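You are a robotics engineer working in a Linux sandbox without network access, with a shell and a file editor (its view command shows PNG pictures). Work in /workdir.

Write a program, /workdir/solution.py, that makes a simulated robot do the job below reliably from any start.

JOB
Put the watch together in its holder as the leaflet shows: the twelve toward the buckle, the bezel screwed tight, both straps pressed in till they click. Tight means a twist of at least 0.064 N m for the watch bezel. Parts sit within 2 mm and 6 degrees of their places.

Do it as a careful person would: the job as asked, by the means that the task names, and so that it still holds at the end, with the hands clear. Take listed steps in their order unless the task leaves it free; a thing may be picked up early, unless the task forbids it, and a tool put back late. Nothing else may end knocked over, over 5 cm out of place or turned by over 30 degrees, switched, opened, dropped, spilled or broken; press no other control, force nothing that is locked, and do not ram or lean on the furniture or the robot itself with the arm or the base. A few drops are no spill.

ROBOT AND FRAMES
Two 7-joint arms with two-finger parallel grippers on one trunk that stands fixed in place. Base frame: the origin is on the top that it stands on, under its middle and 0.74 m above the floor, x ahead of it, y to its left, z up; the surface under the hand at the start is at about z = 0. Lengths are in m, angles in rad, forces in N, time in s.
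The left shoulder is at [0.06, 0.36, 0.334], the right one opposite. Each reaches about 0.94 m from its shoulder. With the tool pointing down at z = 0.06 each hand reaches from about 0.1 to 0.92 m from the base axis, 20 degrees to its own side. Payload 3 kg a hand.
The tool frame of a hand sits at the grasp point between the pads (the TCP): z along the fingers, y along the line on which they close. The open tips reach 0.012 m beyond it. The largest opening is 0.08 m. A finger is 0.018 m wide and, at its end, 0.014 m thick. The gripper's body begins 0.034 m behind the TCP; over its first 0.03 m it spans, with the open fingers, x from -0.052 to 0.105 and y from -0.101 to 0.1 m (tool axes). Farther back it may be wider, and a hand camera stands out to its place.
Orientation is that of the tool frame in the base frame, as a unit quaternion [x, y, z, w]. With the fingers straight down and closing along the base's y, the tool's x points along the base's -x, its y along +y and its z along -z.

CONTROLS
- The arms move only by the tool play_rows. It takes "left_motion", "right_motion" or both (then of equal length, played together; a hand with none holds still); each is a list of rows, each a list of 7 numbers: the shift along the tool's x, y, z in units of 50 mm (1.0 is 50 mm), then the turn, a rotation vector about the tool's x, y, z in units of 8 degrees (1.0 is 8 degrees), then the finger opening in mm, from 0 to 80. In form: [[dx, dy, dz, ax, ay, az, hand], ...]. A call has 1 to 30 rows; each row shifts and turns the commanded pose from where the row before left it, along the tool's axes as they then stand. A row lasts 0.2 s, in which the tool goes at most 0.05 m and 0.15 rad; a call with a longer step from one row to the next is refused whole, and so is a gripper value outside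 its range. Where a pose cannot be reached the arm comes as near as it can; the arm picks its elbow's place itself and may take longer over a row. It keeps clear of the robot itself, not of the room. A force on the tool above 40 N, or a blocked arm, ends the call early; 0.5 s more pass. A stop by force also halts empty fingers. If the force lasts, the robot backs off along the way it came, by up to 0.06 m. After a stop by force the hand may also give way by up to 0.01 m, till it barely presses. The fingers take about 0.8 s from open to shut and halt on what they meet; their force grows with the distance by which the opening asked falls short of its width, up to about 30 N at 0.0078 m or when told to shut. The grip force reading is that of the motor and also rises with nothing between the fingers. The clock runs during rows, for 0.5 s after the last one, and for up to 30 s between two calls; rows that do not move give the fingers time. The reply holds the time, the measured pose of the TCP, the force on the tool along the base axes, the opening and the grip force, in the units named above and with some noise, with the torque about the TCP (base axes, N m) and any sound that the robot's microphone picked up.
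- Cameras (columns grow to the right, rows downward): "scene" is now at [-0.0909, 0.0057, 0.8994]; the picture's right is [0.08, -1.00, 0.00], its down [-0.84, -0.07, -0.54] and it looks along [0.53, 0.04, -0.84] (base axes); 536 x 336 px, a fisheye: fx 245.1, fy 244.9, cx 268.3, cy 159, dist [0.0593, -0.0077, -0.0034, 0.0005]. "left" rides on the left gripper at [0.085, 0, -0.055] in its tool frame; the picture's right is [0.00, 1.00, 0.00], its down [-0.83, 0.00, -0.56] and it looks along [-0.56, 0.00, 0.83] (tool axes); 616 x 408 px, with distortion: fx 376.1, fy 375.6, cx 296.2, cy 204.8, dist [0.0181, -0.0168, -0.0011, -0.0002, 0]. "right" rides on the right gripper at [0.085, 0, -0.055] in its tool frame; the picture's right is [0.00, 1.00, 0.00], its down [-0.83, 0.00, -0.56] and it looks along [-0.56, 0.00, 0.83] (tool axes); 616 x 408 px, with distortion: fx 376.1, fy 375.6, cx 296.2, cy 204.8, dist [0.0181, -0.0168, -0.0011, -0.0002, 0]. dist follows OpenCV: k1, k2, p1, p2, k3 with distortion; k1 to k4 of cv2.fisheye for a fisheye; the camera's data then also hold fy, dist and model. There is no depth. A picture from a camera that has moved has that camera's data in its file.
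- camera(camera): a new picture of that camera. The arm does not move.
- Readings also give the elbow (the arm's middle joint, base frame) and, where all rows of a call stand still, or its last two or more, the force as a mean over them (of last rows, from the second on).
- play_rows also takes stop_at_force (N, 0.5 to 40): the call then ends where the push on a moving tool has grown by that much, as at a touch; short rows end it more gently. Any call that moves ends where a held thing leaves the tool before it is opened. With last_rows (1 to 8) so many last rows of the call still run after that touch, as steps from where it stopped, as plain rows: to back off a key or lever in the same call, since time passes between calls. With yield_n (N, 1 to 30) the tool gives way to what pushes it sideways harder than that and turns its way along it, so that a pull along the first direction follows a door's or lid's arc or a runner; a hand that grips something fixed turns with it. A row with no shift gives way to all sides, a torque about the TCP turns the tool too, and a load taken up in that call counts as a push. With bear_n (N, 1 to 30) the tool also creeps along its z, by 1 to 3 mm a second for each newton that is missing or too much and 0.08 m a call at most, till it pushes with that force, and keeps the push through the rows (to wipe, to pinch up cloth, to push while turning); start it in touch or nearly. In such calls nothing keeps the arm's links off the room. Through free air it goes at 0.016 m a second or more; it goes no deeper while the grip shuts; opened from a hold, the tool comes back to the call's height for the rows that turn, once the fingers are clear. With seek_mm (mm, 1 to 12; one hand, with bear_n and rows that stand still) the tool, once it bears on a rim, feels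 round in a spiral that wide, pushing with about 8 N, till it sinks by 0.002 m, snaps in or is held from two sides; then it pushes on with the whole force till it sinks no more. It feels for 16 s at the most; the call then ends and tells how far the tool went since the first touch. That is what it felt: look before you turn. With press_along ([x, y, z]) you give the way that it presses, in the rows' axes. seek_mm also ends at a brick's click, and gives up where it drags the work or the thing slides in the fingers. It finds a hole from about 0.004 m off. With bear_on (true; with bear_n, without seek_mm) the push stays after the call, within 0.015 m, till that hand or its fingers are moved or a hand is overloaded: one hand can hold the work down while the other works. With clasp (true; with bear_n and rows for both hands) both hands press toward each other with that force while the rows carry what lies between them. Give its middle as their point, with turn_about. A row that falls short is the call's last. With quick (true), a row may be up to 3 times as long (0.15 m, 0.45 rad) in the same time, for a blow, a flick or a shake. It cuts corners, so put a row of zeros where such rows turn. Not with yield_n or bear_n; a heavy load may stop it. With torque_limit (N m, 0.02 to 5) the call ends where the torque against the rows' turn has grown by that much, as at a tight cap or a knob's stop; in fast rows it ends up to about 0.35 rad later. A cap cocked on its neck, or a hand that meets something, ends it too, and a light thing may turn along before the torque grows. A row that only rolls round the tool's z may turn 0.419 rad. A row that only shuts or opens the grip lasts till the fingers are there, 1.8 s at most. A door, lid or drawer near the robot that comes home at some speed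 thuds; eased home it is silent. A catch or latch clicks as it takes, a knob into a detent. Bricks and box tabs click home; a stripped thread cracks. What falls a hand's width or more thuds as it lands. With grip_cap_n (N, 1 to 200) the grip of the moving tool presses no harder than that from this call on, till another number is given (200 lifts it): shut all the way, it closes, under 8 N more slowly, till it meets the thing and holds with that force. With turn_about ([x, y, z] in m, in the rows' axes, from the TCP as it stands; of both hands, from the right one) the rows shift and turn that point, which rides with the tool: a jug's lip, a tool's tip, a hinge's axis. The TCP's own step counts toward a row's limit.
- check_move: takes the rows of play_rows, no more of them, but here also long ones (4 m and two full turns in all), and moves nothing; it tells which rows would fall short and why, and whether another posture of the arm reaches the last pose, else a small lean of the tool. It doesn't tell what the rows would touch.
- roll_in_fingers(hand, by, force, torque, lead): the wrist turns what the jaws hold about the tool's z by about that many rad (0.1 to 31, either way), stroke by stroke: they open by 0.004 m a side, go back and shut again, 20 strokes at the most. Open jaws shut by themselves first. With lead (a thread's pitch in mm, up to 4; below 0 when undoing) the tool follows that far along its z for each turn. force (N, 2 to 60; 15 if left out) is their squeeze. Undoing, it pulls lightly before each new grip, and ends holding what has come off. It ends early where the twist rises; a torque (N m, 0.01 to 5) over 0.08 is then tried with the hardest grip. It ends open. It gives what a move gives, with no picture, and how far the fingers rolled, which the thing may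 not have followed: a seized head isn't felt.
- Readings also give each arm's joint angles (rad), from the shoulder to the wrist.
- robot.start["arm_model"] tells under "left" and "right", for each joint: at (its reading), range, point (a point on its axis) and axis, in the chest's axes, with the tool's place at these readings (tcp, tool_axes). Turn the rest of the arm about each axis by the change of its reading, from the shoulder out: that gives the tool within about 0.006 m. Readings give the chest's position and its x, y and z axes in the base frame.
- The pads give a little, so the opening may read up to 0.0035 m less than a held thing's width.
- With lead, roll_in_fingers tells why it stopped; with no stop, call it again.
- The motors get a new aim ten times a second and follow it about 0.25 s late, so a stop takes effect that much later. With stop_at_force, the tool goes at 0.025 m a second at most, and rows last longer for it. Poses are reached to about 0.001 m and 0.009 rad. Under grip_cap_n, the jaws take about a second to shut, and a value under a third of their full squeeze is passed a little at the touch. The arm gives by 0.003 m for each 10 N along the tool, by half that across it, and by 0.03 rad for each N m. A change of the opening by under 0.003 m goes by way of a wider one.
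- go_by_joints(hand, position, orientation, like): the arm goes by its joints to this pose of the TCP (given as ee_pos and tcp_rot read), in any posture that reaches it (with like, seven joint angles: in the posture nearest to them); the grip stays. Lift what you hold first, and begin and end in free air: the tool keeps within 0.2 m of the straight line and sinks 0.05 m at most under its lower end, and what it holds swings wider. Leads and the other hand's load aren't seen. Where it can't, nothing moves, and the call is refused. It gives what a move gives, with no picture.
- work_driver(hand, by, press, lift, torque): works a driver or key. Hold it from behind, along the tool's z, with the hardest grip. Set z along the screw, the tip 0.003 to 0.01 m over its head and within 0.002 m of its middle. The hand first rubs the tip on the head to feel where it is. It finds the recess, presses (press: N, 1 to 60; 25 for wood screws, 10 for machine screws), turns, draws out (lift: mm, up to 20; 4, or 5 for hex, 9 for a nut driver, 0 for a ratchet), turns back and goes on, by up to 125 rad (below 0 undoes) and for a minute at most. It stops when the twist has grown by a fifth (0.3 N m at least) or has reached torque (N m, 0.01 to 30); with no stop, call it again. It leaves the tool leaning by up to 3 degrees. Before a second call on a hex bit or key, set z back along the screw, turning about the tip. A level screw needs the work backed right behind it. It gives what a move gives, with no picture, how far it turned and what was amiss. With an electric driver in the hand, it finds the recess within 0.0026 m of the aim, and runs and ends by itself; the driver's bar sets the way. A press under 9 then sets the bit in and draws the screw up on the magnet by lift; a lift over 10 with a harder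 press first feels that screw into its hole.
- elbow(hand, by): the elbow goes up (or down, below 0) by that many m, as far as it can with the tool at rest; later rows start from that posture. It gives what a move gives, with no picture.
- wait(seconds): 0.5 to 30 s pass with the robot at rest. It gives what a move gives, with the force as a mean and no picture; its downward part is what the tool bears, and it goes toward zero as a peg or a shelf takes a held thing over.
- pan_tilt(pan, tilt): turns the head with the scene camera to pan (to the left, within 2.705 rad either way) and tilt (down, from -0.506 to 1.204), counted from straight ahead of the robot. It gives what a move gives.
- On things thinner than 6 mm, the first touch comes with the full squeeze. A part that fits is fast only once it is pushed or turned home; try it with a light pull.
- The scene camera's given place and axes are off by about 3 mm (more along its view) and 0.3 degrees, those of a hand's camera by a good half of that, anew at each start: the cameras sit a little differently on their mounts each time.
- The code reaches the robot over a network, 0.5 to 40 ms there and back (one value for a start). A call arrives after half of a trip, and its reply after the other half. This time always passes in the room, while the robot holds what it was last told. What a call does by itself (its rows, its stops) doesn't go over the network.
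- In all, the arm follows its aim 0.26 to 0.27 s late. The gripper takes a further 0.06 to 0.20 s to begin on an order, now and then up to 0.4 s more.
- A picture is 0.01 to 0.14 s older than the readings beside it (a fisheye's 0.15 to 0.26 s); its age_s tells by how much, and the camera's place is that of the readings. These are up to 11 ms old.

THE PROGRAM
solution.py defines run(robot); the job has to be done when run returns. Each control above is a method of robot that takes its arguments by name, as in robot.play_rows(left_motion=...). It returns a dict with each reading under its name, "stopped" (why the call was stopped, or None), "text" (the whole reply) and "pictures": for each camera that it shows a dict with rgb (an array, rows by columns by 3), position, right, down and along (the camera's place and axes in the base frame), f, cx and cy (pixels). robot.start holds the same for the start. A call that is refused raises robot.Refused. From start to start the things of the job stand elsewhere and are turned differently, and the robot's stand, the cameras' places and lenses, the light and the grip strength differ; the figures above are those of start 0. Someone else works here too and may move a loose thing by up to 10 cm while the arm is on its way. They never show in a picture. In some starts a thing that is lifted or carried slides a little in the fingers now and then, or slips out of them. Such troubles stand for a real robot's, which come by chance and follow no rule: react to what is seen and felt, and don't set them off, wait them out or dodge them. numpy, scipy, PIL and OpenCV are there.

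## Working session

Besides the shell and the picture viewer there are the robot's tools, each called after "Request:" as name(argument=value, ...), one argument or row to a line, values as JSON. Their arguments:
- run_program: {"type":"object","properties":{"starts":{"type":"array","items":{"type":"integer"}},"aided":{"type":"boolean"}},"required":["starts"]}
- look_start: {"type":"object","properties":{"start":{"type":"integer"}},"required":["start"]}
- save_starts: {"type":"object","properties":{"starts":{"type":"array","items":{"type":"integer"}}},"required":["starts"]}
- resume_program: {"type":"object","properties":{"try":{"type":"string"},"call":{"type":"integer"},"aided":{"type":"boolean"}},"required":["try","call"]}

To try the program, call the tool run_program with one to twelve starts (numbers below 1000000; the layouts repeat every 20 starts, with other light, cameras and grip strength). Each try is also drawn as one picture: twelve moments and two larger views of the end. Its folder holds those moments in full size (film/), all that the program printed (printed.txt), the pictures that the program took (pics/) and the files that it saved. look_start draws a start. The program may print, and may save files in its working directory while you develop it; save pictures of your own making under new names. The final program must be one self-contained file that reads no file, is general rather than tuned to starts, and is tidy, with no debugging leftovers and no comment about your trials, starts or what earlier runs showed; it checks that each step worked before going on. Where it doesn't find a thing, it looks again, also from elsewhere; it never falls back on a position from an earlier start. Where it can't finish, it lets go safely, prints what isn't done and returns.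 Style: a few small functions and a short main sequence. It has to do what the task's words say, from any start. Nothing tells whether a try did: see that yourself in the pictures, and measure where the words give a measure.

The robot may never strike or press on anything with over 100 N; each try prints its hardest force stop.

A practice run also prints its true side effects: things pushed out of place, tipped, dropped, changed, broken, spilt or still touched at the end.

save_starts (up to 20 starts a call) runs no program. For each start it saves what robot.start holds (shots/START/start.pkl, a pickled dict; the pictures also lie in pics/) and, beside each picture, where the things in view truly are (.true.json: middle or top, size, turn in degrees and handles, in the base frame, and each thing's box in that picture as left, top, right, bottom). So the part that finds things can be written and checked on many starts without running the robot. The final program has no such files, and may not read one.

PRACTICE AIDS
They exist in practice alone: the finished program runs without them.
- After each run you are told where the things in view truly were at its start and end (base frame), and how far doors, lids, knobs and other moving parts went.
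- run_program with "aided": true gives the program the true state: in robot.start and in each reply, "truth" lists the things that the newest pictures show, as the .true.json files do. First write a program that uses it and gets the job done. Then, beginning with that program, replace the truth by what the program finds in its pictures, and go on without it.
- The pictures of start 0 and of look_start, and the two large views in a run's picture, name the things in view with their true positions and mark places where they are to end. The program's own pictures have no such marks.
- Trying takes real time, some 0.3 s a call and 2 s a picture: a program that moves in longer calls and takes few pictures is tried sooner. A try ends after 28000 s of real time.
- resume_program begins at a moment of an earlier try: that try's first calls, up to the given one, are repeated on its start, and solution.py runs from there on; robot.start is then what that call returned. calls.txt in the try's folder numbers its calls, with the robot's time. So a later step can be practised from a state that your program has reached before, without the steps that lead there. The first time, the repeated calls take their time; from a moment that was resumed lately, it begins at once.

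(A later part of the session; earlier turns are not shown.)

View /workdir/pics/z.png

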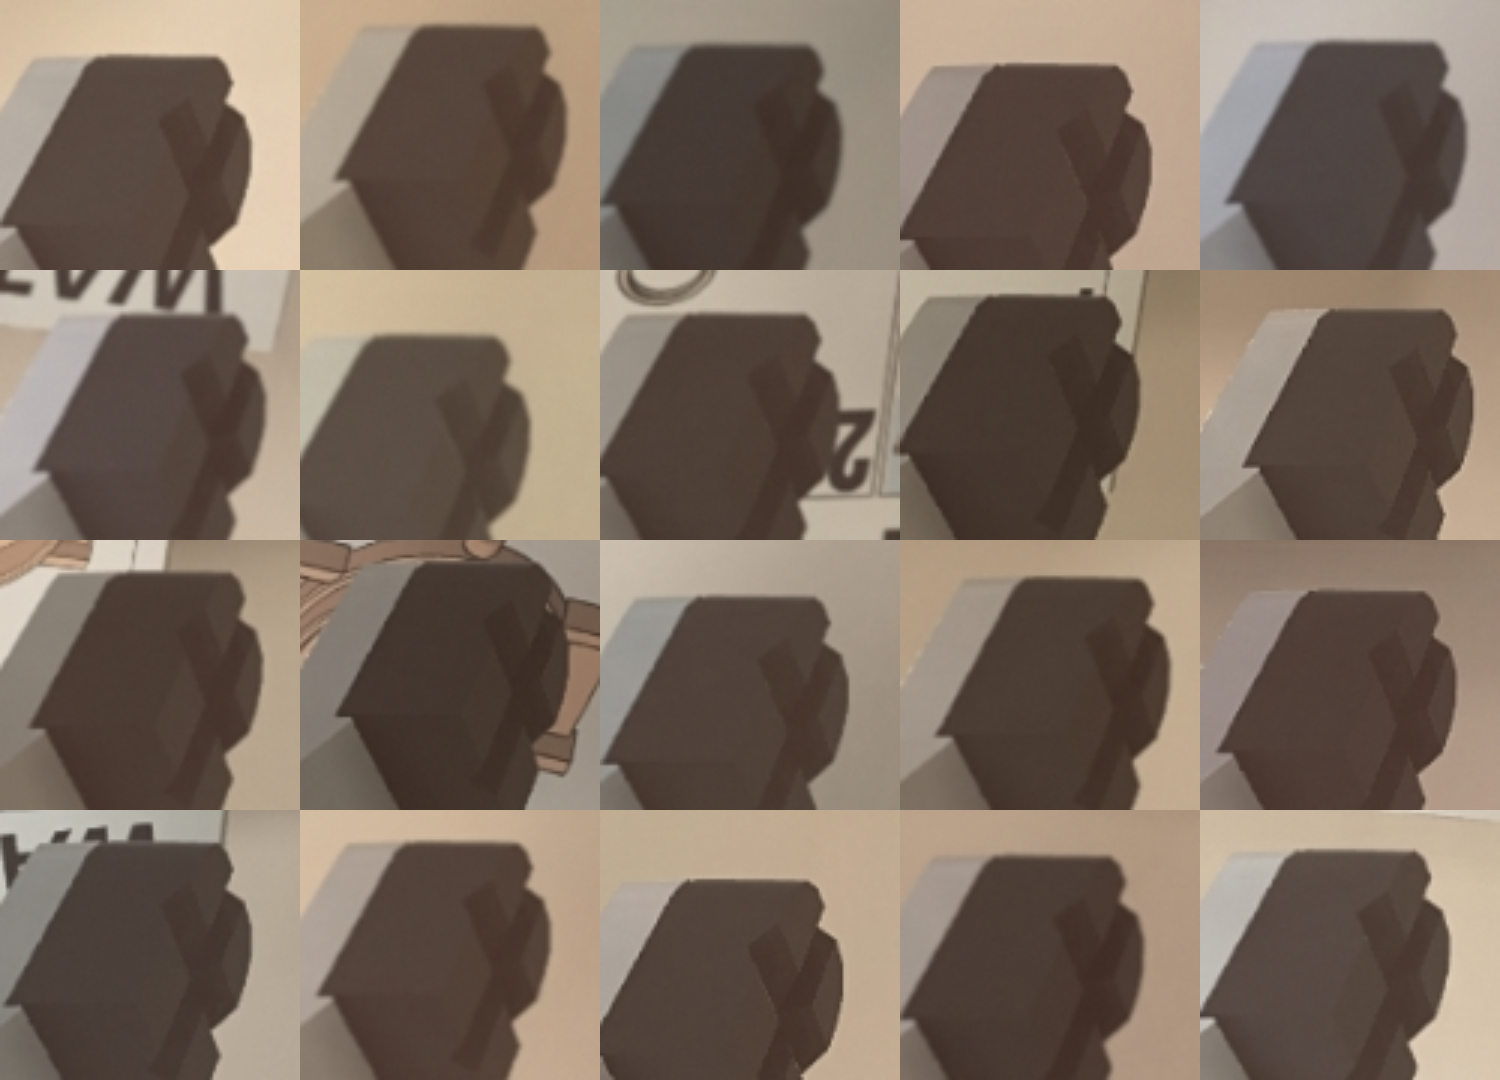

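```bash
cd /workdir; cat > dev/lib1.py <<'EOF'
import numpy as np, pickle, json
from scipy.spatial.transform import Rotation as Rot
np.set_printoptions(suppress=True, linewidth=200)

def down(yaw=0.0, pitch=0.0, roll=0.0):
    return Rot.from_euler('z', yaw, degrees=True) * Rot.from_quat([0,1,0,0]) * Rot.from_euler('y', pitch, degrees=True) * Rot.from_euler('x', roll, degrees=True)

SHOTS = []
class Arm:
    def __init__(s, robot, side):
        s.r, s.side = robot, side
        s.last = robot.start
        s.grip = 80
        if side+'_ee_pos' not in s.last: s.last = robot.wait(seconds=0.5)
        s.cp, s.cR = s.pos(), s.rot()
    def get(s, k): return s.last[s.side+'_'+k]
    def pos(s): return np.array(s.get('ee_pos'))
    def rot(s): return Rot.from_quat(s.get('tcp_rot'))
    def sync(s): s.cp, s.cR = s.pos(), s.rot()
    def rows(s, p, R, step=0.04, astep=0.13):
        p0, R0 = s.cp, s.cR
        rv = (R0.inv()*R).as_rotvec()
        n = max(1, int(np.ceil(max(np.linalg.norm(p-p0)/step, np.linalg.norm(rv)/astep))))
        out = []
        for i in range(n):
            Ri = R0*Rot.from_rotvec(rv*i/n)
            out.append([*(Ri.inv().apply((p-p0)/n)/0.05), *(np.degrees(rv/n)/8), s.grip])
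        s.cp, s.cR = p, R
        return [[float(v) for v in r] for r in out]
    def still(s, n): return [[0,0,0,0,0,0,s.grip]]*n
    def play(s, rows, **kw):
        for i in range(0, len(rows), 30):
            s.last = s.r.play_rows(**{s.side+'_motion': rows[i:i+30]}, **kw)
            if s.last['stopped']: print('STOP', s.last['stopped']); s.sync(); break
        if np.linalg.norm(s.pos()-s.cp) > 0.003: s.cp = s.pos()
        if (s.rot()*s.cR.inv()).magnitude() > 0.02: s.cR = s.rot()
        return s.last
    def go(s, p, R=None, step=0.04, astep=0.13, quiet=False, **kw):
        p = np.array(p, float)
        R = s.cR if R is None else R
        s.play(s.rows(p, R, step, astep)+s.still(1), **kw)
        if not quiet: print(s.side, 'go', np.round(p,4), 'err mm', np.round((s.pos()-p)*1000,1), 'deg', np.round(np.degrees((s.rot()*R.inv()).as_rotvec()),2), 'F', s.get('force'), 'q', s.get('joint angles'))
        return s.last
    def settle(s, p, tol=(0.3,0.3,0.3), tries=40):
        p = np.array(p, float); tol = np.array(tol)/1000
        for k in range(tries):
            e = p-s.pos()
            if np.all(np.abs(e) <= tol): break
            d = np.where(np.abs(e) > tol, np.clip(np.abs(e)*0.7, 0.0003, None)*np.sign(e), 0)
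            s.play(s.rows(s.cp+d, s.cR)+s.still(1))
        print('settled in', k, np.round((s.pos()-p)*1000,2))
    def hand(s, w, n=1, **kw):
        s.grip = w
        s.play(s.still(n), **kw)
        print('hand', w, s.get('opening'), s.get('finger_force'), s.get('force'))
    def look(s, tag=''):
        s.shot = s.r.camera(camera=s.side)
        pic = s.shot['pictures'][s.side]
        SHOTS.append(dict(pic=pic, side=s.side, tag=tag, pos=s.pos(), quat=s.get('tcp_rot'), opening=s.get('opening'), truth=s.shot.get('truth')))
        return pic
def save(name):
    pickle.dump(SHOTS, open(name, 'wb'))
EOF
cat dev/lib1.py > solution.py; cat >> solution.py <<'EOF'

def run(robot):
    L = Arm(robot, 'left'); A = Arm(robot, 'right')
    L.go([0.4, 0.45, 0.35], down(0))
    A.go([0.3, -0.2, 0.33], down(0))
    c = np.array([0.236, 0, 0.041])
    def views(A):
        for yaw, pitch, h, back in ((0,0,0.025,0), (0,0,0.04,-0.05), (60,0,0.03,-0.03), (120,0,0.03,-0.03), (-60,0,0.03,-0.03), (-120,0,0.03,-0.03), (0,25,0.06,-0.06), (0,-20,0.04,0.0), (0,0,0.12,-0.08)):
            R = down(yaw, pitch)
            p = c+[0,0,h]+Rot.from_euler('z', yaw, degrees=True).apply([-back,0,0])
            if pitch == 25: p = c+[0.045,0,h]
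            if yaw == -60 or (yaw == 0 and pitch == 25): A.go(c+[0.02,0,0.08], down(0))
            A.go(p, R); A.play(A.still(2)); A.look('case')
        A.go(c+[0,0,0.05], down(0))
        A.hand(0)
        A.look('shut')
        for k in range(2):
          for q in ([0.236,0,0.05], [0.236,-0.08,0.05]):
            A.go(np.array(q)+[0,0,0.02]); A.go(q)
            A.go(np.array(q)-[0,0,0.015], step=0.0005, stop_at_force=3)
            print(A.last['text'])
            A.play(A.still(4)); print('touch', A.pos(), A.get('mean force'))
            A.go(np.array(q)+[0,0,0.02])
        A.hand(80)
    views(A)
    for name, x, y in (('spacer',0.243,0.165), ('move',0.303,0.1), ('glass',0.313, 0.0), ('rim',0.303,-0.1), ('bezel',0.243,-0.168)):
        A.go([x+0.04, y, 0.07], down(0)); A.look(name)
        A.go([x, y, 0.055], down(0)); A.look(name)
    A.go([0.35, -0.35, 0.3], down(0))
    L.go([0.3, 0.1, 0.3], down(0))
    views(L)
    save('cal0.pkl')
EOF
```

```text
(no output)
```

Request:
run_program(
  starts=[0],
  aided=true,
)

```text
start 0: the program ran to its end; ended at 158 s after 130 calls; force stops 1, the hardest at 40 N; side effects: none; picture: runs/007_start0/film.png
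truly, at the start (base frame, m): watch movement middle [0.303, 0.1, 0.026], turned -115.0 degrees; watch bezel middle [0.243, -0.168, 0.027], turned -90.0 degrees; buckle strap middle [0.367, -0.113, 0.024], turned -90.0 degrees; long watch strap middle [0.367, 0.111, 0.023], turned -90.0 degrees; watch leaflet middle [0.549, -0.047, 0.133], turned -81.0 degrees
truly, at the end (base frame, m): watch movement middle [0.303, 0.1, 0.026], turned -115.0 degrees; dial rim middle [0.303, -0.1, 0.024], turned -90.0 degrees; watch glass middle [0.313, 0.0, 0.024], turned -90.0 degrees; watch bezel middle [0.243, -0.168, 0.027], turned -90.0 degrees; buckle strap middle [0.367, -0.113, 0.024], turned -90.0 degrees; long watch strap middle [0.367, 0.111, 0.023], turned -90.0 degrees; open watch case middle [0.236, 0.0, 0.038], turned -93.0 degrees; watch board middle [0.288, 0.0, 0.018], turned -90.0 degrees; pink polishing cloth middle [0.341, -0.484, 0.04]; watch leaflet middle [0.549, -0.047, 0.133], turned -81.0 degrees; cloth basket middle [0.423, -0.5, 0.04], turned -90.0 degrees; yellow dusting cloth middle [0.353, -0.583, 0.045]; purple display cloth middle [0.487, -0.548, 0.034]
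, [0.0, 1.0, 0.0], [0.0, 0.0, 1.0]]
head pan, tilt: [0.082, 1.005]
stops so far: 1, the hardest at 40 N
stopped in row 11 (left hand): the force on the tool changed by as much as was asked; the commanded pose now lies on the row's line, as far along as the tool got
touch [0.2354 0.0005 0.0479] [-0.36, -0.49, 0.72]
left go [0.236 0.    0.07 ] err mm [ 0.5  0.6 -0.9] deg [ 0.11  0.   -0.  ] F [0.6, -0.3, 0.9] q [1.068, 0.187, 0.049, 2.733, 0.059, 0.185, 1.072]
left go [ 0.236 -0.08   0.07 ] err mm [ 0.9 51.6 -3.5] deg [-2.63 -0.35  0.58] F [-2.0, 26.6, -0.9] q [1.066, 0.241, 0.079, 2.674, 0.087, 0.143, 1.08]
left go [ 0.236 -0.08   0.05 ] err mm [ 1.1 51.5 16.7] deg [-0.45 -0.24 -0.11] F [-1.8, 26.2, -0.5] q [1.061, 0.241, 0.086, 2.679, 0.094, 0.131, 1.073]
STOP stopped in row 9 (left hand): the force on the tool changed by as much as was asked (hand on the other arm); the commanded pose now lies on the row's line, as far along as the tool got
left go [ 0.236 -0.08   0.035] err mm [ 0.4 51.5 31.5] deg [-1.26 -0.36 -0.1 ] F [-1.3, 4.5, -0.8] q [1.044, 0.243, 0.105, 2.686, 0.101, 0.108, 1.065]
t: 154.2
left_ee_pos: [0.2364, -0.0285, 0.0665]
left_tcp_rot: [-0.011, 0.998, -0.056, 0.005]
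left_force: [-1.3, 4.5, -0.8]
left_ft_torque: [-0.31, -0.07, 0.0]
left_opening: 0.0001
left_finger_force: 23.2
left_joint angles: [1.044, 0.243, 0.105, 2.686, 0.101, 0.108, 1.065]
left_elbow: [0.1313, 0.2201, 0.62]
right_ee_pos: [0.2659, -0.2143, 0.1051]
right_tcp_rot: [0.001, 1.0, 0.018, -0.009]
right_force: [0.6, -4.2, 0.5]
right_ft_torque: [0.18, 0.01, -0.03]
right_opening: 0.0795
right_finger_force: 0.0
right_joint angles: [2.761, 1.288, -1.555, 3.053, 1.592, 1.316, -0.295]
right_elbow: [-0.1931, -0.1703, 0.4218]
left joints allow a turn about the tool's z of: [5.585, -1.396]
chest position: [0.0, 0.0001, 0.334]
chest axes: [[1.0, 0.0, 0.0], [0.0, 1.0, 0.0], [0.0, 0.0, 1.0]]
head pan, tilt: [0.082, 1.005]
stops so far: 1, the hardest at 40 N
stopped in row 9 (left hand): the force on the tool changed by as much as was asked (hand on the other arm); the commanded pose now lies on the row's line, as far along as the tool got
touch [ 0.2363 -0.0286  0.0666] [-0.67, 3.63, -0.13]
STOP stopped in row 2 (left hand): the arm was blocked (hand on the other arm); the commanded pose is now the measured one
left go [ 0.236 -0.08   0.07 ] err mm [ 1.1 37.5 -5.3] deg [-1.61 -0.34  0.47] F [-0.8, 1.3, 0.7] q [1.04, 0.272, 0.12, 2.66, 0.113, 0.077, 1.072]
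hand 80 0.0799 0.1 [-0.6, 0.1, 0.1]
```

```bash
cd /workdir; D=$(ls -d runs/* | tail -1); ls $D; grep -E " go |touch|STOP|hand|Err" $D/printed.txt
```

```text
cal0.pkl
calls.txt
film
film.png
pics
printed.txt
solution.py
left go [0.4  0.45 0.35] err mm [-1.4 -0.2 -0.5] deg [-0.11  0.    0.  ] F [-0.3, -0.2, -0.1] q [-0.091, -0.646, -0.152, 2.627, -0.098, 1.157, -0.173]
right go [ 0.3  -0.2   0.33] err mm [-1.4  1.8 -1.4] deg [0. 0. 0.] F [0.7, 0.0, 0.3] q [0.37, -0.881, 0.208, 2.813, 0.171, 1.203, 0.442]
right go [0.236 0.    0.066] err mm [-0.2  2.8 -0.2] deg [0. 0. 0.] F [-0.2, 0.0, -0.7] q [0.469, 0.253, 0.545, 2.677, -0.496, 0.278, 1.478]
right go [0.286 0.    0.081] err mm [ 1.9 -0.2 -1.1] deg [0. 0. 0.] F [0.3, 0.3, -0.3] q [0.351, 0.246, 0.576, 2.621, -0.407, 0.34, 1.299]
right go [0.251 0.026 0.071] err mm [-0.7  0.9 -0.9] deg [-0.27  0.24  0.1 ] F [-0.5, -0.4, -0.5] q [0.283, 0.34, 0.716, 2.576, -0.634, 0.377, 0.518]
right go [0.221 0.026 0.071] err mm [ 0.8 -0.4  0.1] deg [ 0.2  -0.11  0.1 ] F [1.2, 0.4, -0.5] q [0.129, 0.387, 0.892, 2.599, -0.827, 0.412, -0.332]
right go [0.256 0.    0.121] err mm [ 0.9 -0.1 -0.2] deg [ 0.    0.   -0.11] F [0.0, -0.6, 0.3] q [0.194, 0.054, 0.857, 2.695, -0.101, 0.414, 1.143]
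right go [ 0.251 -0.026  0.071] err mm [ 0.9 -0.7 -0.8] deg [ 0.1  -0.06  0.1 ] F [0.3, 0.2, 0.1] q [1.059, 0.157, -0.01, 2.761, 0.005, 0.222, 2.091]
right go [ 0.221 -0.026  0.071] err mm [ 6.4 -0.2 -1.4] deg [ 0.16 -0.04 11.61] F [0.2, 0.1, 0.9] q [2.697, 0.888, -1.312, 2.663, 1.422, 0.86, 2.072]
right go [0.256 0.    0.121] err mm [ 0.3  0.7 -0.5] deg [-0.11  0.    0.23] F [0.6, -0.7, -0.7] q [2.658, 0.658, -1.436, 2.606, 1.066, 0.766, 0.333]
right go [0.281 0.    0.101] err mm [-1.4 -0.5  0.1] deg [-0.2  -0.18  0.16] F [0.1, -0.3, -0.4] q [2.128, 0.595, -1.196, 2.396, 1.009, 1.15, 0.175]
right go [0.236 0.    0.081] err mm [ 0.3  0.8 -0.4] deg [-0.04 -0.04  0.23] F [0.5, -0.2, -1.1] q [2.461, 0.449, -1.061, 2.766, 0.386, 0.108, 1.068]
right go [0.316 0.    0.161] err mm [ 0.3  1.5 -0.6] deg [-0.23  0.    0.  ] F [0.0, -0.3, -0.1] q [2.522, 0.122, -1.539, 2.58, 0.222, 0.572, 0.794]
right go [0.236 0.    0.091] err mm [ 1.5  1.9 -0.7] deg [-0.23  0.    0.  ] F [0.1, -0.4, 1.8] q [2.208, 0.248, -0.976, 2.681, 0.576, 0.379, 0.705]
hand 0 0.0001 20.8 [0.5, -0.5, -0.4]
right go [0.236 0.    0.07 ] err mm [-1.5 -0.1 -0.2] deg [-0.11  0.    0.  ] F [0.0, -0.3, 0.4] q [2.089, 0.309, -0.82, 2.667, 0.719, 0.344, 0.606]
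right go [0.236 0.    0.05 ] err mm [-2.  -1.5  1.1] deg [-0.11  0.    0.  ] F [-0.7, 0.2, -0.8] q [1.99, 0.367, -0.698, 2.642, 0.838, 0.316, 0.513]
STOP stopped in row 7 (right hand): the force on the tool changed by as much as was asked; the commanded pose now lies on the row's line, as far along as the tool got
right go [0.236 0.    0.035] err mm [-2.5 -1.2 13.9] deg [-0.11  0.    0.  ] F [1.4, 1.1, 0.1] q [1.981, 0.374, -0.684, 2.641, 0.848, 0.311, 0.506]
stopped in row 7 (right hand): the force on the tool changed by as much as was asked; the commanded pose now lies on the row's line, as far along as the tool got
touch [ 0.2331 -0.0016  0.0492] [2.06, 2.23, -0.3]
right go [0.236 0.    0.07 ] err mm [-1.6 -0.4  0.8] deg [0. 0. 0.] F [0.8, 0.1, -0.2] q [2.08, 0.3, -0.815, 2.67, 0.7, 0.34, 0.616]
right go [ 0.236 -0.08   0.07 ] err mm [-3.2 -1.7  4. ] deg [0. 0. 0.] F [0.0, 0.3, -0.5] q [2.194, 0.108, -1.042, 2.913, 0.494, 0.199, 0.67]
right go [ 0.236 -0.08   0.05 ] err mm [ 0.3 -1.3 -0.5] deg [0. 0. 0.] F [-0.3, -0.5, 0.2] q [1.913, 0.246, -0.668, 2.836, 0.929, 0.188, 0.337]
STOP stopped in row 8 (right hand): the force on the tool changed by as much as was asked; the commanded pose now lies on the row's line, as far along as the tool got
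right go [ 0.236 -0.08   0.035] err mm [ 2.7 -0.4  8. ] deg [0. 0. 0.] F [-0.3, -0.5, 0.3] q [1.859, 0.278, -0.609, 2.813, 0.998, 0.187, 0.278]
stopped in row 8 (right hand): the force on the tool changed by as much as was asked; the commanded pose now lies on the row's line, as far along as the tool got
touch [ 0.2387 -0.0804  0.043 ] [-0.03, -0.15, 0.13]
right go [ 0.236 -0.08   0.07 ] err mm [-0.9 -1.9  1. ] deg [-0.11  0.    0.  ] F [1.0, -0.3, 0.7] q [2.147, 0.131, -0.977, 2.901, 0.574, 0.201, 0.607]
right go [0.236 0.    0.07 ] err mm [-2.5  0.1 -0.3] deg [-0.11 -0.   -0.11] F [-0.1, -0.2, -0.1] q [2.047, 0.295, -0.784, 2.67, 0.677, 0.332, 0.635]
right go [0.236 0.    0.05 ] err mm [-1.2  0.3  0.8] deg [0. 0. 0.] F [0.9, -0.2, 0.5] q [1.974, 0.367, -0.684, 2.639, 0.824, 0.314, 0.524]
STOP stopped in row 7 (right hand): the force on the tool changed by as much as was asked; the commanded pose now lies on the row's line, as far along as the tool got
right go [0.236 0.    0.035] err mm [-0.1  1.3 13. ] deg [-0.11  0.    0.  ] F [-0.6, 0.3, 0.6] q [1.96, 0.377, -0.67, 2.63, 0.836, 0.312, 0.513]
stopped in row 7 (right hand): the force on the tool changed by as much as was asked; the commanded pose now lies on the row's line, as far along as the tool got
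touch [0.2352 0.0013 0.0482] [1.7, 0.11, 1.06]
right go [0.236 0.    0.07 ] err mm [-0.1  0.2 -0.8] deg [0.11 0.   0.  ] F [-0.1, 0.6, 0.6] q [2.054, 0.304, -0.792, 2.665, 0.698, 0.337, 0.614]
right go [ 0.236 -0.08   0.07 ] err mm [ 0.7  0.5 -0.9] deg [0.11 0.   0.  ] F [0.0, 0.0, -0.1] q [2.075, 0.143, -0.902, 2.889, 0.602, 0.199, 0.585]
right go [ 0.236 -0.08   0.05 ] err mm [ 0.2  0.9 -0.4] deg [0.11 0.   0.  ] F [-0.2, 0.3, 1.0] q [1.861, 0.236, -0.625, 2.838, 0.881, 0.178, 0.375]
STOP stopped in row 15 (right hand): the force on the tool changed by as much as was asked; the commanded pose now lies on the row's line, as far along as the tool got
right go [ 0.236 -0.08   0.035] err mm [ 0.2 -0.5  8.2] deg [0.11 0.   0.  ] F [-0.5, -0.3, 0.0] q [1.806, 0.262, -0.559, 2.822, 0.958, 0.168, 0.312]
stopped in row 15 (right hand): the force on the tool changed by as much as was asked; the commanded pose now lies on the row's line, as far along as the tool got
touch [ 0.2362 -0.0805  0.0432] [0.2, -0.31, 0.26]
right go [ 0.236 -0.08   0.07 ] err mm [-3.1 -1.  -1.8] deg [-0.11  0.    0.  ] F [-0.3, -0.5, 0.0] q [2.053, 0.134, -0.876, 2.899, 0.579, 0.188, 0.609]
hand 80 0.0795 0.0 [-0.2, -0.2, -0.7]
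right go [0.283 0.165 0.07 ] err mm [3.9 2.  4.4] deg [-0.23  0.    0.  ] F [0.3, 0.8, 0.7] q [1.847, 0.634, -0.667, 2.084, 0.654, 0.644, 0.73]
right go [0.243 0.165 0.055] err mm [ 0.1  0.1 -0.1] deg [-0.11  0.    0.  ] F [-0.3, 0.8, 0.2] q [1.897, 0.632, -0.621, 2.14, 0.681, 0.576, 0.775]
right go [0.343 0.1   0.07 ] err mm [ 0.8 -0.2  1.1] deg [-0.11  0.    0.  ] F [0.0, -0.2, -0.5] q [1.744, 0.574, -0.681, 2.206, 0.674, 0.579, 0.557]
right go [0.303 0.1   0.055] err mm [1.5 0.5 1.5] deg [-0.11  0.    0.  ] F [-0.4, 0.3, -0.3] q [1.791, 0.564, -0.641, 2.264, 0.698, 0.518, 0.6]
right go [0.353 0.    0.07 ] err mm [-1.3  2.  -3. ] deg [-0.11  0.    0.  ] F [-0.1, 0.4, 0.9] q [1.723, 0.438, -0.724, 2.457, 0.709, 0.447, 0.387]
right go [0.313 0.    0.055] err mm [ 0.  -1.9  2. ] deg [-0.11  0.   -0.11] F [0.8, -0.3, 0.3] q [1.77, 0.407, -0.682, 2.536, 0.738, 0.379, 0.426]
right go [ 0.343 -0.1    0.07 ] err mm [-0.3 -5.7  0. ] deg [-0.11  0.    0.  ] F [-0.3, 0.2, 0.5] q [1.709, 0.255, -0.822, 2.733, 0.681, 0.298, 0.246]
right go [ 0.303 -0.1    0.055] err mm [ 2.6  0.  -0.2] deg [-0.11  0.   -0.11] F [-0.5, -0.6, -0.1] q [1.696, 0.264, -0.689, 2.775, 0.799, 0.232, 0.239]
right go [ 0.283 -0.168  0.07 ] err mm [ 2.7  0.7 -1.6] deg [-0.11  0.   -0.11] F [-0.1, -0.1, 0.2] q [1.958, 0.052, -1.127, 3.011, 0.393, 0.12, 0.442]
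right go [ 0.243 -0.168  0.055] err mm [-1.3 -0.3  1.8] deg [-0.11  0.    0.  ] F [0.1, 0.5, 0.1] q [1.902, 0.098, -0.792, 3.028, 0.977, 0.082, 0.136]
right go [ 0.35 -0.35  0.3 ] err mm [ -86.3  147.6 -193.8] deg [ 0.   -0.11  0.  ] F [-0.1, 0.4, -0.7] q [2.81, 1.316, -1.538, 3.033, 1.576, 1.312, -0.222]
left go [0.3 0.1 0.3] err mm [-1.6 -3.6  0.6] deg [0.11 0.   0.  ] F [-0.5, -0.1, -0.4] q [0.318, -0.642, 0.503, 2.695, 0.337, 1.052, 0.56]
left go [0.236 0.    0.066] err mm [ 0.1  2.2 -0.1] deg [0. 0. 0.] F [0.8, 0.0, 0.8] q [0.379, 0.258, 0.614, 2.686, -0.559, 0.283, 1.517]
left go [0.286 0.    0.081] err mm [-0.3  1.  -2.3] deg [0. 0. 0.] F [-0.2, -0.3, 0.1] q [0.274, 0.262, 0.644, 2.62, -0.475, 0.346, 1.353]
left go [0.251 0.026 0.071] err mm [ 0.2  2.4 -1.8] deg [0.1  0.06 0.16] F [0.9, 0.2, -0.1] q [1.093, 0.157, -0.038, 2.765, 0.03, 0.222, 2.077]
left go [0.221 0.026 0.071] err mm [12.8  1.3  0.6] deg [ -0.26   0.02 -24.73] F [-0.4, 0.5, 0.5] q [2.358, 0.372, -1.063, 2.714, 0.963, 0.4, 2.066]
left go [0.256 0.    0.121] err mm [ 0.1  1.2 -0.7] deg [-0.23  0.11  0.23] F [0.9, 4.3, -0.6] q [2.21, 0.079, -1.105, 2.7, 0.183, 0.41, 0.942]
left go [ 0.251 -0.026  0.071] err mm [0.1 1.7 4. ] deg [ 0.26 -0.02  6.77] F [0.5, 0.2, 0.7] q [0.845, 0.227, 0.23, 2.618, -0.175, 0.311, 0.307]
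left go [ 0.221 -0.026  0.071] err mm [30.   1.8  4. ] deg [ 0.23 -0.15 66.77] F [-0.4, -0.3, -0.6] q [0.845, 0.227, 0.23, 2.618, -0.173, 0.311, 0.307]
left go [0.256 0.    0.121] err mm [-1.3  0.9 -0.1] deg [-0.23 -0.23 -0.46] F [-2.7, 3.2, -1.6] q [0.899, 0.03, 0.173, 2.705, -0.019, 0.403, 1.082]
left go [0.281 0.    0.101] err mm [ 1.6 -0.1  0.6] deg [-0.14  0.07 -0.09] F [0.2, -0.1, -0.5] q [0.616, 0.223, 0.295, 2.457, 0.4, 0.785, 0.583]
left go [0.236 0.    0.081] err mm [1.2 1.1 1.6] deg [-0.11  1.47 -0.02] F [-0.6, 0.2, -0.6] q [1.382, 0.154, -0.304, 2.695, -1.031, 0.279, 2.08]
left go [0.316 0.    0.161] err mm [0.8 2.1 0.5] deg [0.11 0.34 0.23] F [0.1, -0.4, -0.4] q [1.155, -0.009, -0.208, 2.592, 0.002, 0.562, 0.949]
STOP stopped in row 4 (left hand): the force on the tool passed its limit at 40 N (the readings are from after the stop); the commanded pose is now the measured one
left go [0.236 0.    0.091] err mm [23.9  3.3 19.4] deg [-0.57  0.57  0.57] F [0.1, -0.7, -0.1] q [1.199, 0.065, -0.133, 2.704, 0.059, 0.368, 1.021]
hand 0 0.0001 23.2 [-0.3, 0.2, -0.7]
left go [0.236 0.    0.07 ] err mm [ 0.5 -0.1 -0.9] deg [ 0.11  0.   -0.  ] F [-0.2, -0.2, 0.3] q [1.216, 0.188, -0.082, 2.71, 0.112, 0.241, 1.037]
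left go [0.236 0.    0.05 ] err mm [ 0.5 -0.7 -1.8] deg [ 0.11  0.   -0.  ] F [0.2, 0.0, 0.6] q [1.196, 0.265, -0.054, 2.693, 0.143, 0.182, 1.012]
STOP stopped in row 8 (left hand): the force on the tool changed by as much as was asked; the commanded pose now lies on the row's line, as far along as the tool got
left go [0.236 0.    0.035] err mm [ 0.4  0.6 13.1] deg [ 0.11  0.   -0.  ] F [0.5, -0.2, 0.7] q [1.194, 0.264, -0.054, 2.697, 0.143, 0.178, 1.011]
stopped in row 8 (left hand): the force on the tool changed by as much as was asked; the commanded pose now lies on the row's line, as far along as the tool got
touch [0.2364 0.0006 0.0481] [0.18, 0.32, 1.05]
left go [0.236 0.    0.07 ] err mm [-1.4 -0.2 -1.3] deg [-0.   -0.   -0.11] F [-0.2, -0.2, 0.6] q [1.22, 0.19, -0.08, 2.712, 0.112, 0.237, 1.04]
left go [ 0.236 -0.08   0.07 ] err mm [-2.3 64.6 -1.4] deg [-1.6  -0.35  0.24] F [-1.2, 17.9, -1.9] q [1.211, 0.213, -0.052, 2.686, 0.145, 0.213, 1.033]
left go [ 0.236 -0.08   0.05 ] err mm [-2.2 64.5 18.7] deg [-0.11 -0.    0.  ] F [-1.0, 16.3, -1.9] q [1.21, 0.213, -0.051, 2.686, 0.147, 0.211, 1.031]
STOP stopped in row 20 (left hand): the force on the tool changed by as much as was asked (hand on the other arm); the commanded pose now lies on the row's line, as far along as the tool got
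left go [ 0.236 -0.08   0.035] err mm [-1.4 63.7 32.4] deg [-0.69 -0.12  0.  ] F [-0.1, 0.2, -0.1] q [1.093, 0.218, 0.045, 2.69, 0.054, 0.192, 1.096]
stopped in row 20 (left hand): the force on the tool changed by as much as was asked (hand on the other arm); the commanded pose now lies on the row's line, as far along as the tool got
touch [ 0.2344 -0.0161  0.0675] [-0.12, 0.33, -0.18]
left go [ 0.236 -0.08   0.07 ] err mm [-2.3 51.3 -3.1] deg [-2.06 -0.23  0.7 ] F [-1.0, 23.6, -2.0] q [1.08, 0.239, 0.073, 2.674, 0.089, 0.152, 1.089]
left go [0.236 0.    0.07 ] err mm [ 2.8 -7.9  0.7] deg [ 2.29  0.23 -0.58] F [-0.6, 0.4, -0.9] q [1.075, 0.195, 0.045, 2.707, 0.058, 0.201, 1.077]
left go [0.236 0.    0.05 ] err mm [-0.4  1.1  0. ] deg [ 0.11 -0.   -0.11] F [0.2, 0.1, 0.7] q [1.068, 0.257, 0.049, 2.721, 0.059, 0.127, 1.072]
STOP stopped in row 11 (left hand): the force on the tool changed by as much as was asked; the commanded pose now lies on the row's line, as far along as the tool got
left go [0.236 0.    0.035] err mm [-0.8  0.4 13. ] deg [-0.   -0.   -0.11] F [-0.4, -1.3, 0.4] q [1.07, 0.264, 0.051, 2.717, 0.061, 0.122, 1.072]
stopped in row 11 (left hand): the force on the tool changed by as much as was asked; the commanded pose now lies on the row's line, as far along as the tool got
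touch [0.2354 0.0005 0.0479] [-0.36, -0.49, 0.72]
left go [0.236 0.    0.07 ] err mm [ 0.5  0.6 -0.9] deg [ 0.11  0.   -0.  ] F [0.6, -0.3, 0.9] q [1.068, 0.187, 0.049, 2.733, 0.059, 0.185, 1.072]
left go [ 0.236 -0.08   0.07 ] err mm [ 0.9 51.6 -3.5] deg [-2.63 -0.35  0.58] F [-2.0, 26.6, -0.9] q [1.066, 0.241, 0.079, 2.674, 0.087, 0.143, 1.08]
left go [ 0.236 -0.08   0.05 ] err mm [ 1.1 51.5 16.7] deg [-0.45 -0.24 -0.11] F [-1.8, 26.2, -0.5] q [1.061, 0.241, 0.086, 2.679, 0.094, 0.131, 1.073]
STOP stopped in row 9 (left hand): the force on the tool changed by as much as was asked (hand on the other arm); the commanded pose now lies on the row's line, as far along as the tool got
left go [ 0.236 -0.08   0.035] err mm [ 0.4 51.5 31.5] deg [-1.26 -0.36 -0.1 ] F [-1.3, 4.5, -0.8] q [1.044, 0.243, 0.105, 2.686, 0.101, 0.108, 1.065]
stopped in row 9 (left hand): the force on the tool changed by as much as was asked (hand on the other arm); the commanded pose now lies on the row's line, as far along as the tool got
touch [ 0.2363 -0.0286  0.0666] [-0.67, 3.63, -0.13]
STOP stopped in row 2 (left hand): the arm was blocked (hand on the other arm); the commanded pose is now the measured one
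left go [ 0.236 -0.08   0.07 ] err mm [ 1.1 37.5 -5.3] deg [-1.61 -0.34  0.47] F [-0.8, 1.3, 0.7] q [1.04, 0.272, 0.12, 2.66, 0.113, 0.077, 1.072]
hand 80 0.0799 0.1 [-0.6, 0.1, 0.1]
```

```bash
cd /workdir; python3 - <<'EOF'
import pickle, numpy as np, cv2
S=pickle.load(open('runs/007_start0/cal0.pkl','rb'))
print(len(S))
ims=[s['pic']['rgb'] for s in S]
for i,s in enumerate(S):
    print(i,s['side'],s['tag'],s['pos'],[ (t['centre'],t['yaw'],t['tilt']) for t in s['truth'] if 'case' in t['name']])
cv2.imwrite('pics/z.png',np.vstack([np.hstack(ims[r*3:r*3+3]) for r in range(3)])[:,:,::-1])
cv2.imwrite('pics/z2.png',np.vstack([np.hstack([ims[k] for k in ks]) for ks in ((9,10,11),(12,14,15),(16,17,18))])[:,:,::-1])
EOF
```

```text
30
0 right case [0.2358 0.0026 0.0656] [([0.236, 0.0, 0.035], -90.0, 0)]
1 right case [ 2.878e-01 -2.000e-04  7.990e-02] [([0.236, 0.0, 0.035], -90.0, 0)]
2 right case [0.2504 0.0268 0.0702] [([0.236, 0.0, 0.035], -90.0, 0)]
3 right case [0.2218 0.0256 0.0711] [([0.236, 0.0, 0.035], -90.0, 0)]
4 right case [ 0.2519 -0.0266  0.0703] [([0.236, 0.0, 0.035], -90.0, 0)]
5 right case [ 0.2278 -0.0264  0.0695] [([0.236, 0.0, 0.035], -90.0, 0)]
6 right case [ 0.2795 -0.0003  0.1011] [([0.236, 0.0, 0.035], -90.0, 0)]
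7 right case [0.2363 0.0008 0.0806] [([0.236, 0.0, 0.035], -90.0, 0)]
8 right case [3.171e-01 3.000e-04 1.604e-01] [([0.236, 0.0, 0.035], -90.0, 0)]
9 right shut [0.2383 0.0023 0.0905] [([0.236, 0.0, 0.035], -90.0, 0)]
10 right spacer [0.2869 0.167  0.0744] [([0.235, -0.001, 0.038], -93.0, 8)]
11 right spacer [0.2431 0.1651 0.0549] [([0.235, -0.001, 0.038], -93.0, 8)]
12 right move [0.3438 0.0998 0.0711] [([0.235, -0.001, 0.038], -93.0, 8)]
13 right move [0.3045 0.1005 0.0565] [([0.235, -0.001, 0.038], -93.0, 8)]
14 right glass [0.3517 0.002  0.067 ] [([0.235, -0.001, 0.038], -93.0, 8)]
15 right glass [ 0.313  -0.0019  0.057 ] [([0.235, -0.001, 0.038], -93.0, 8)]
16 right rim [ 0.3427 -0.1057  0.07  ] [([0.235, -0.001, 0.038], -93.0, 8)]
17 right rim [ 0.3056 -0.1     0.0548] [([0.235, -0.001, 0.038], -93.0, 8)]
18 right bezel [ 0.2857 -0.1673  0.0684] [([0.235, -0.001, 0.038], -93.0, 8)]
19 right bezel [ 0.2417 -0.1683  0.0568] [([0.235, -0.001, 0.038], -93.0, 8)]
20 left case [0.2362 0.0023 0.0658] [([0.235, -0.001, 0.038], -93.0, 8)]
21 left case [0.2855 0.0009 0.0787] [([0.235, -0.001, 0.038], -93.0, 8)]
22 left case [0.2512 0.0283 0.0692] [([0.235, -0.001, 0.038], -93.0, 8)]
23 left case [0.2339 0.0275 0.0715] [([0.235, -0.001, 0.038], -93.0, 8)]
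24 left case [ 0.251  -0.0243  0.075 ] [([0.235, -0.001, 0.038], -93.0, 8)]
25 left case [ 0.251  -0.0242  0.075 ] [([0.235, -0.001, 0.038], -93.0, 8)]
26 left case [0.2825 0.     0.1017] [([0.235, -0.001, 0.038], -93.0, 8)]
27 left case [0.2373 0.0011 0.0827] [([0.235, -0.001, 0.038], -93.0, 8)]
28 left case [0.3166 0.0022 0.1613] [([0.235, -0.001, 0.038], -93.0, 8)]
29 left shut [0.2598 0.0034 0.1102] [([0.235, -0.001, 0.038], -93.0, 8)]
```

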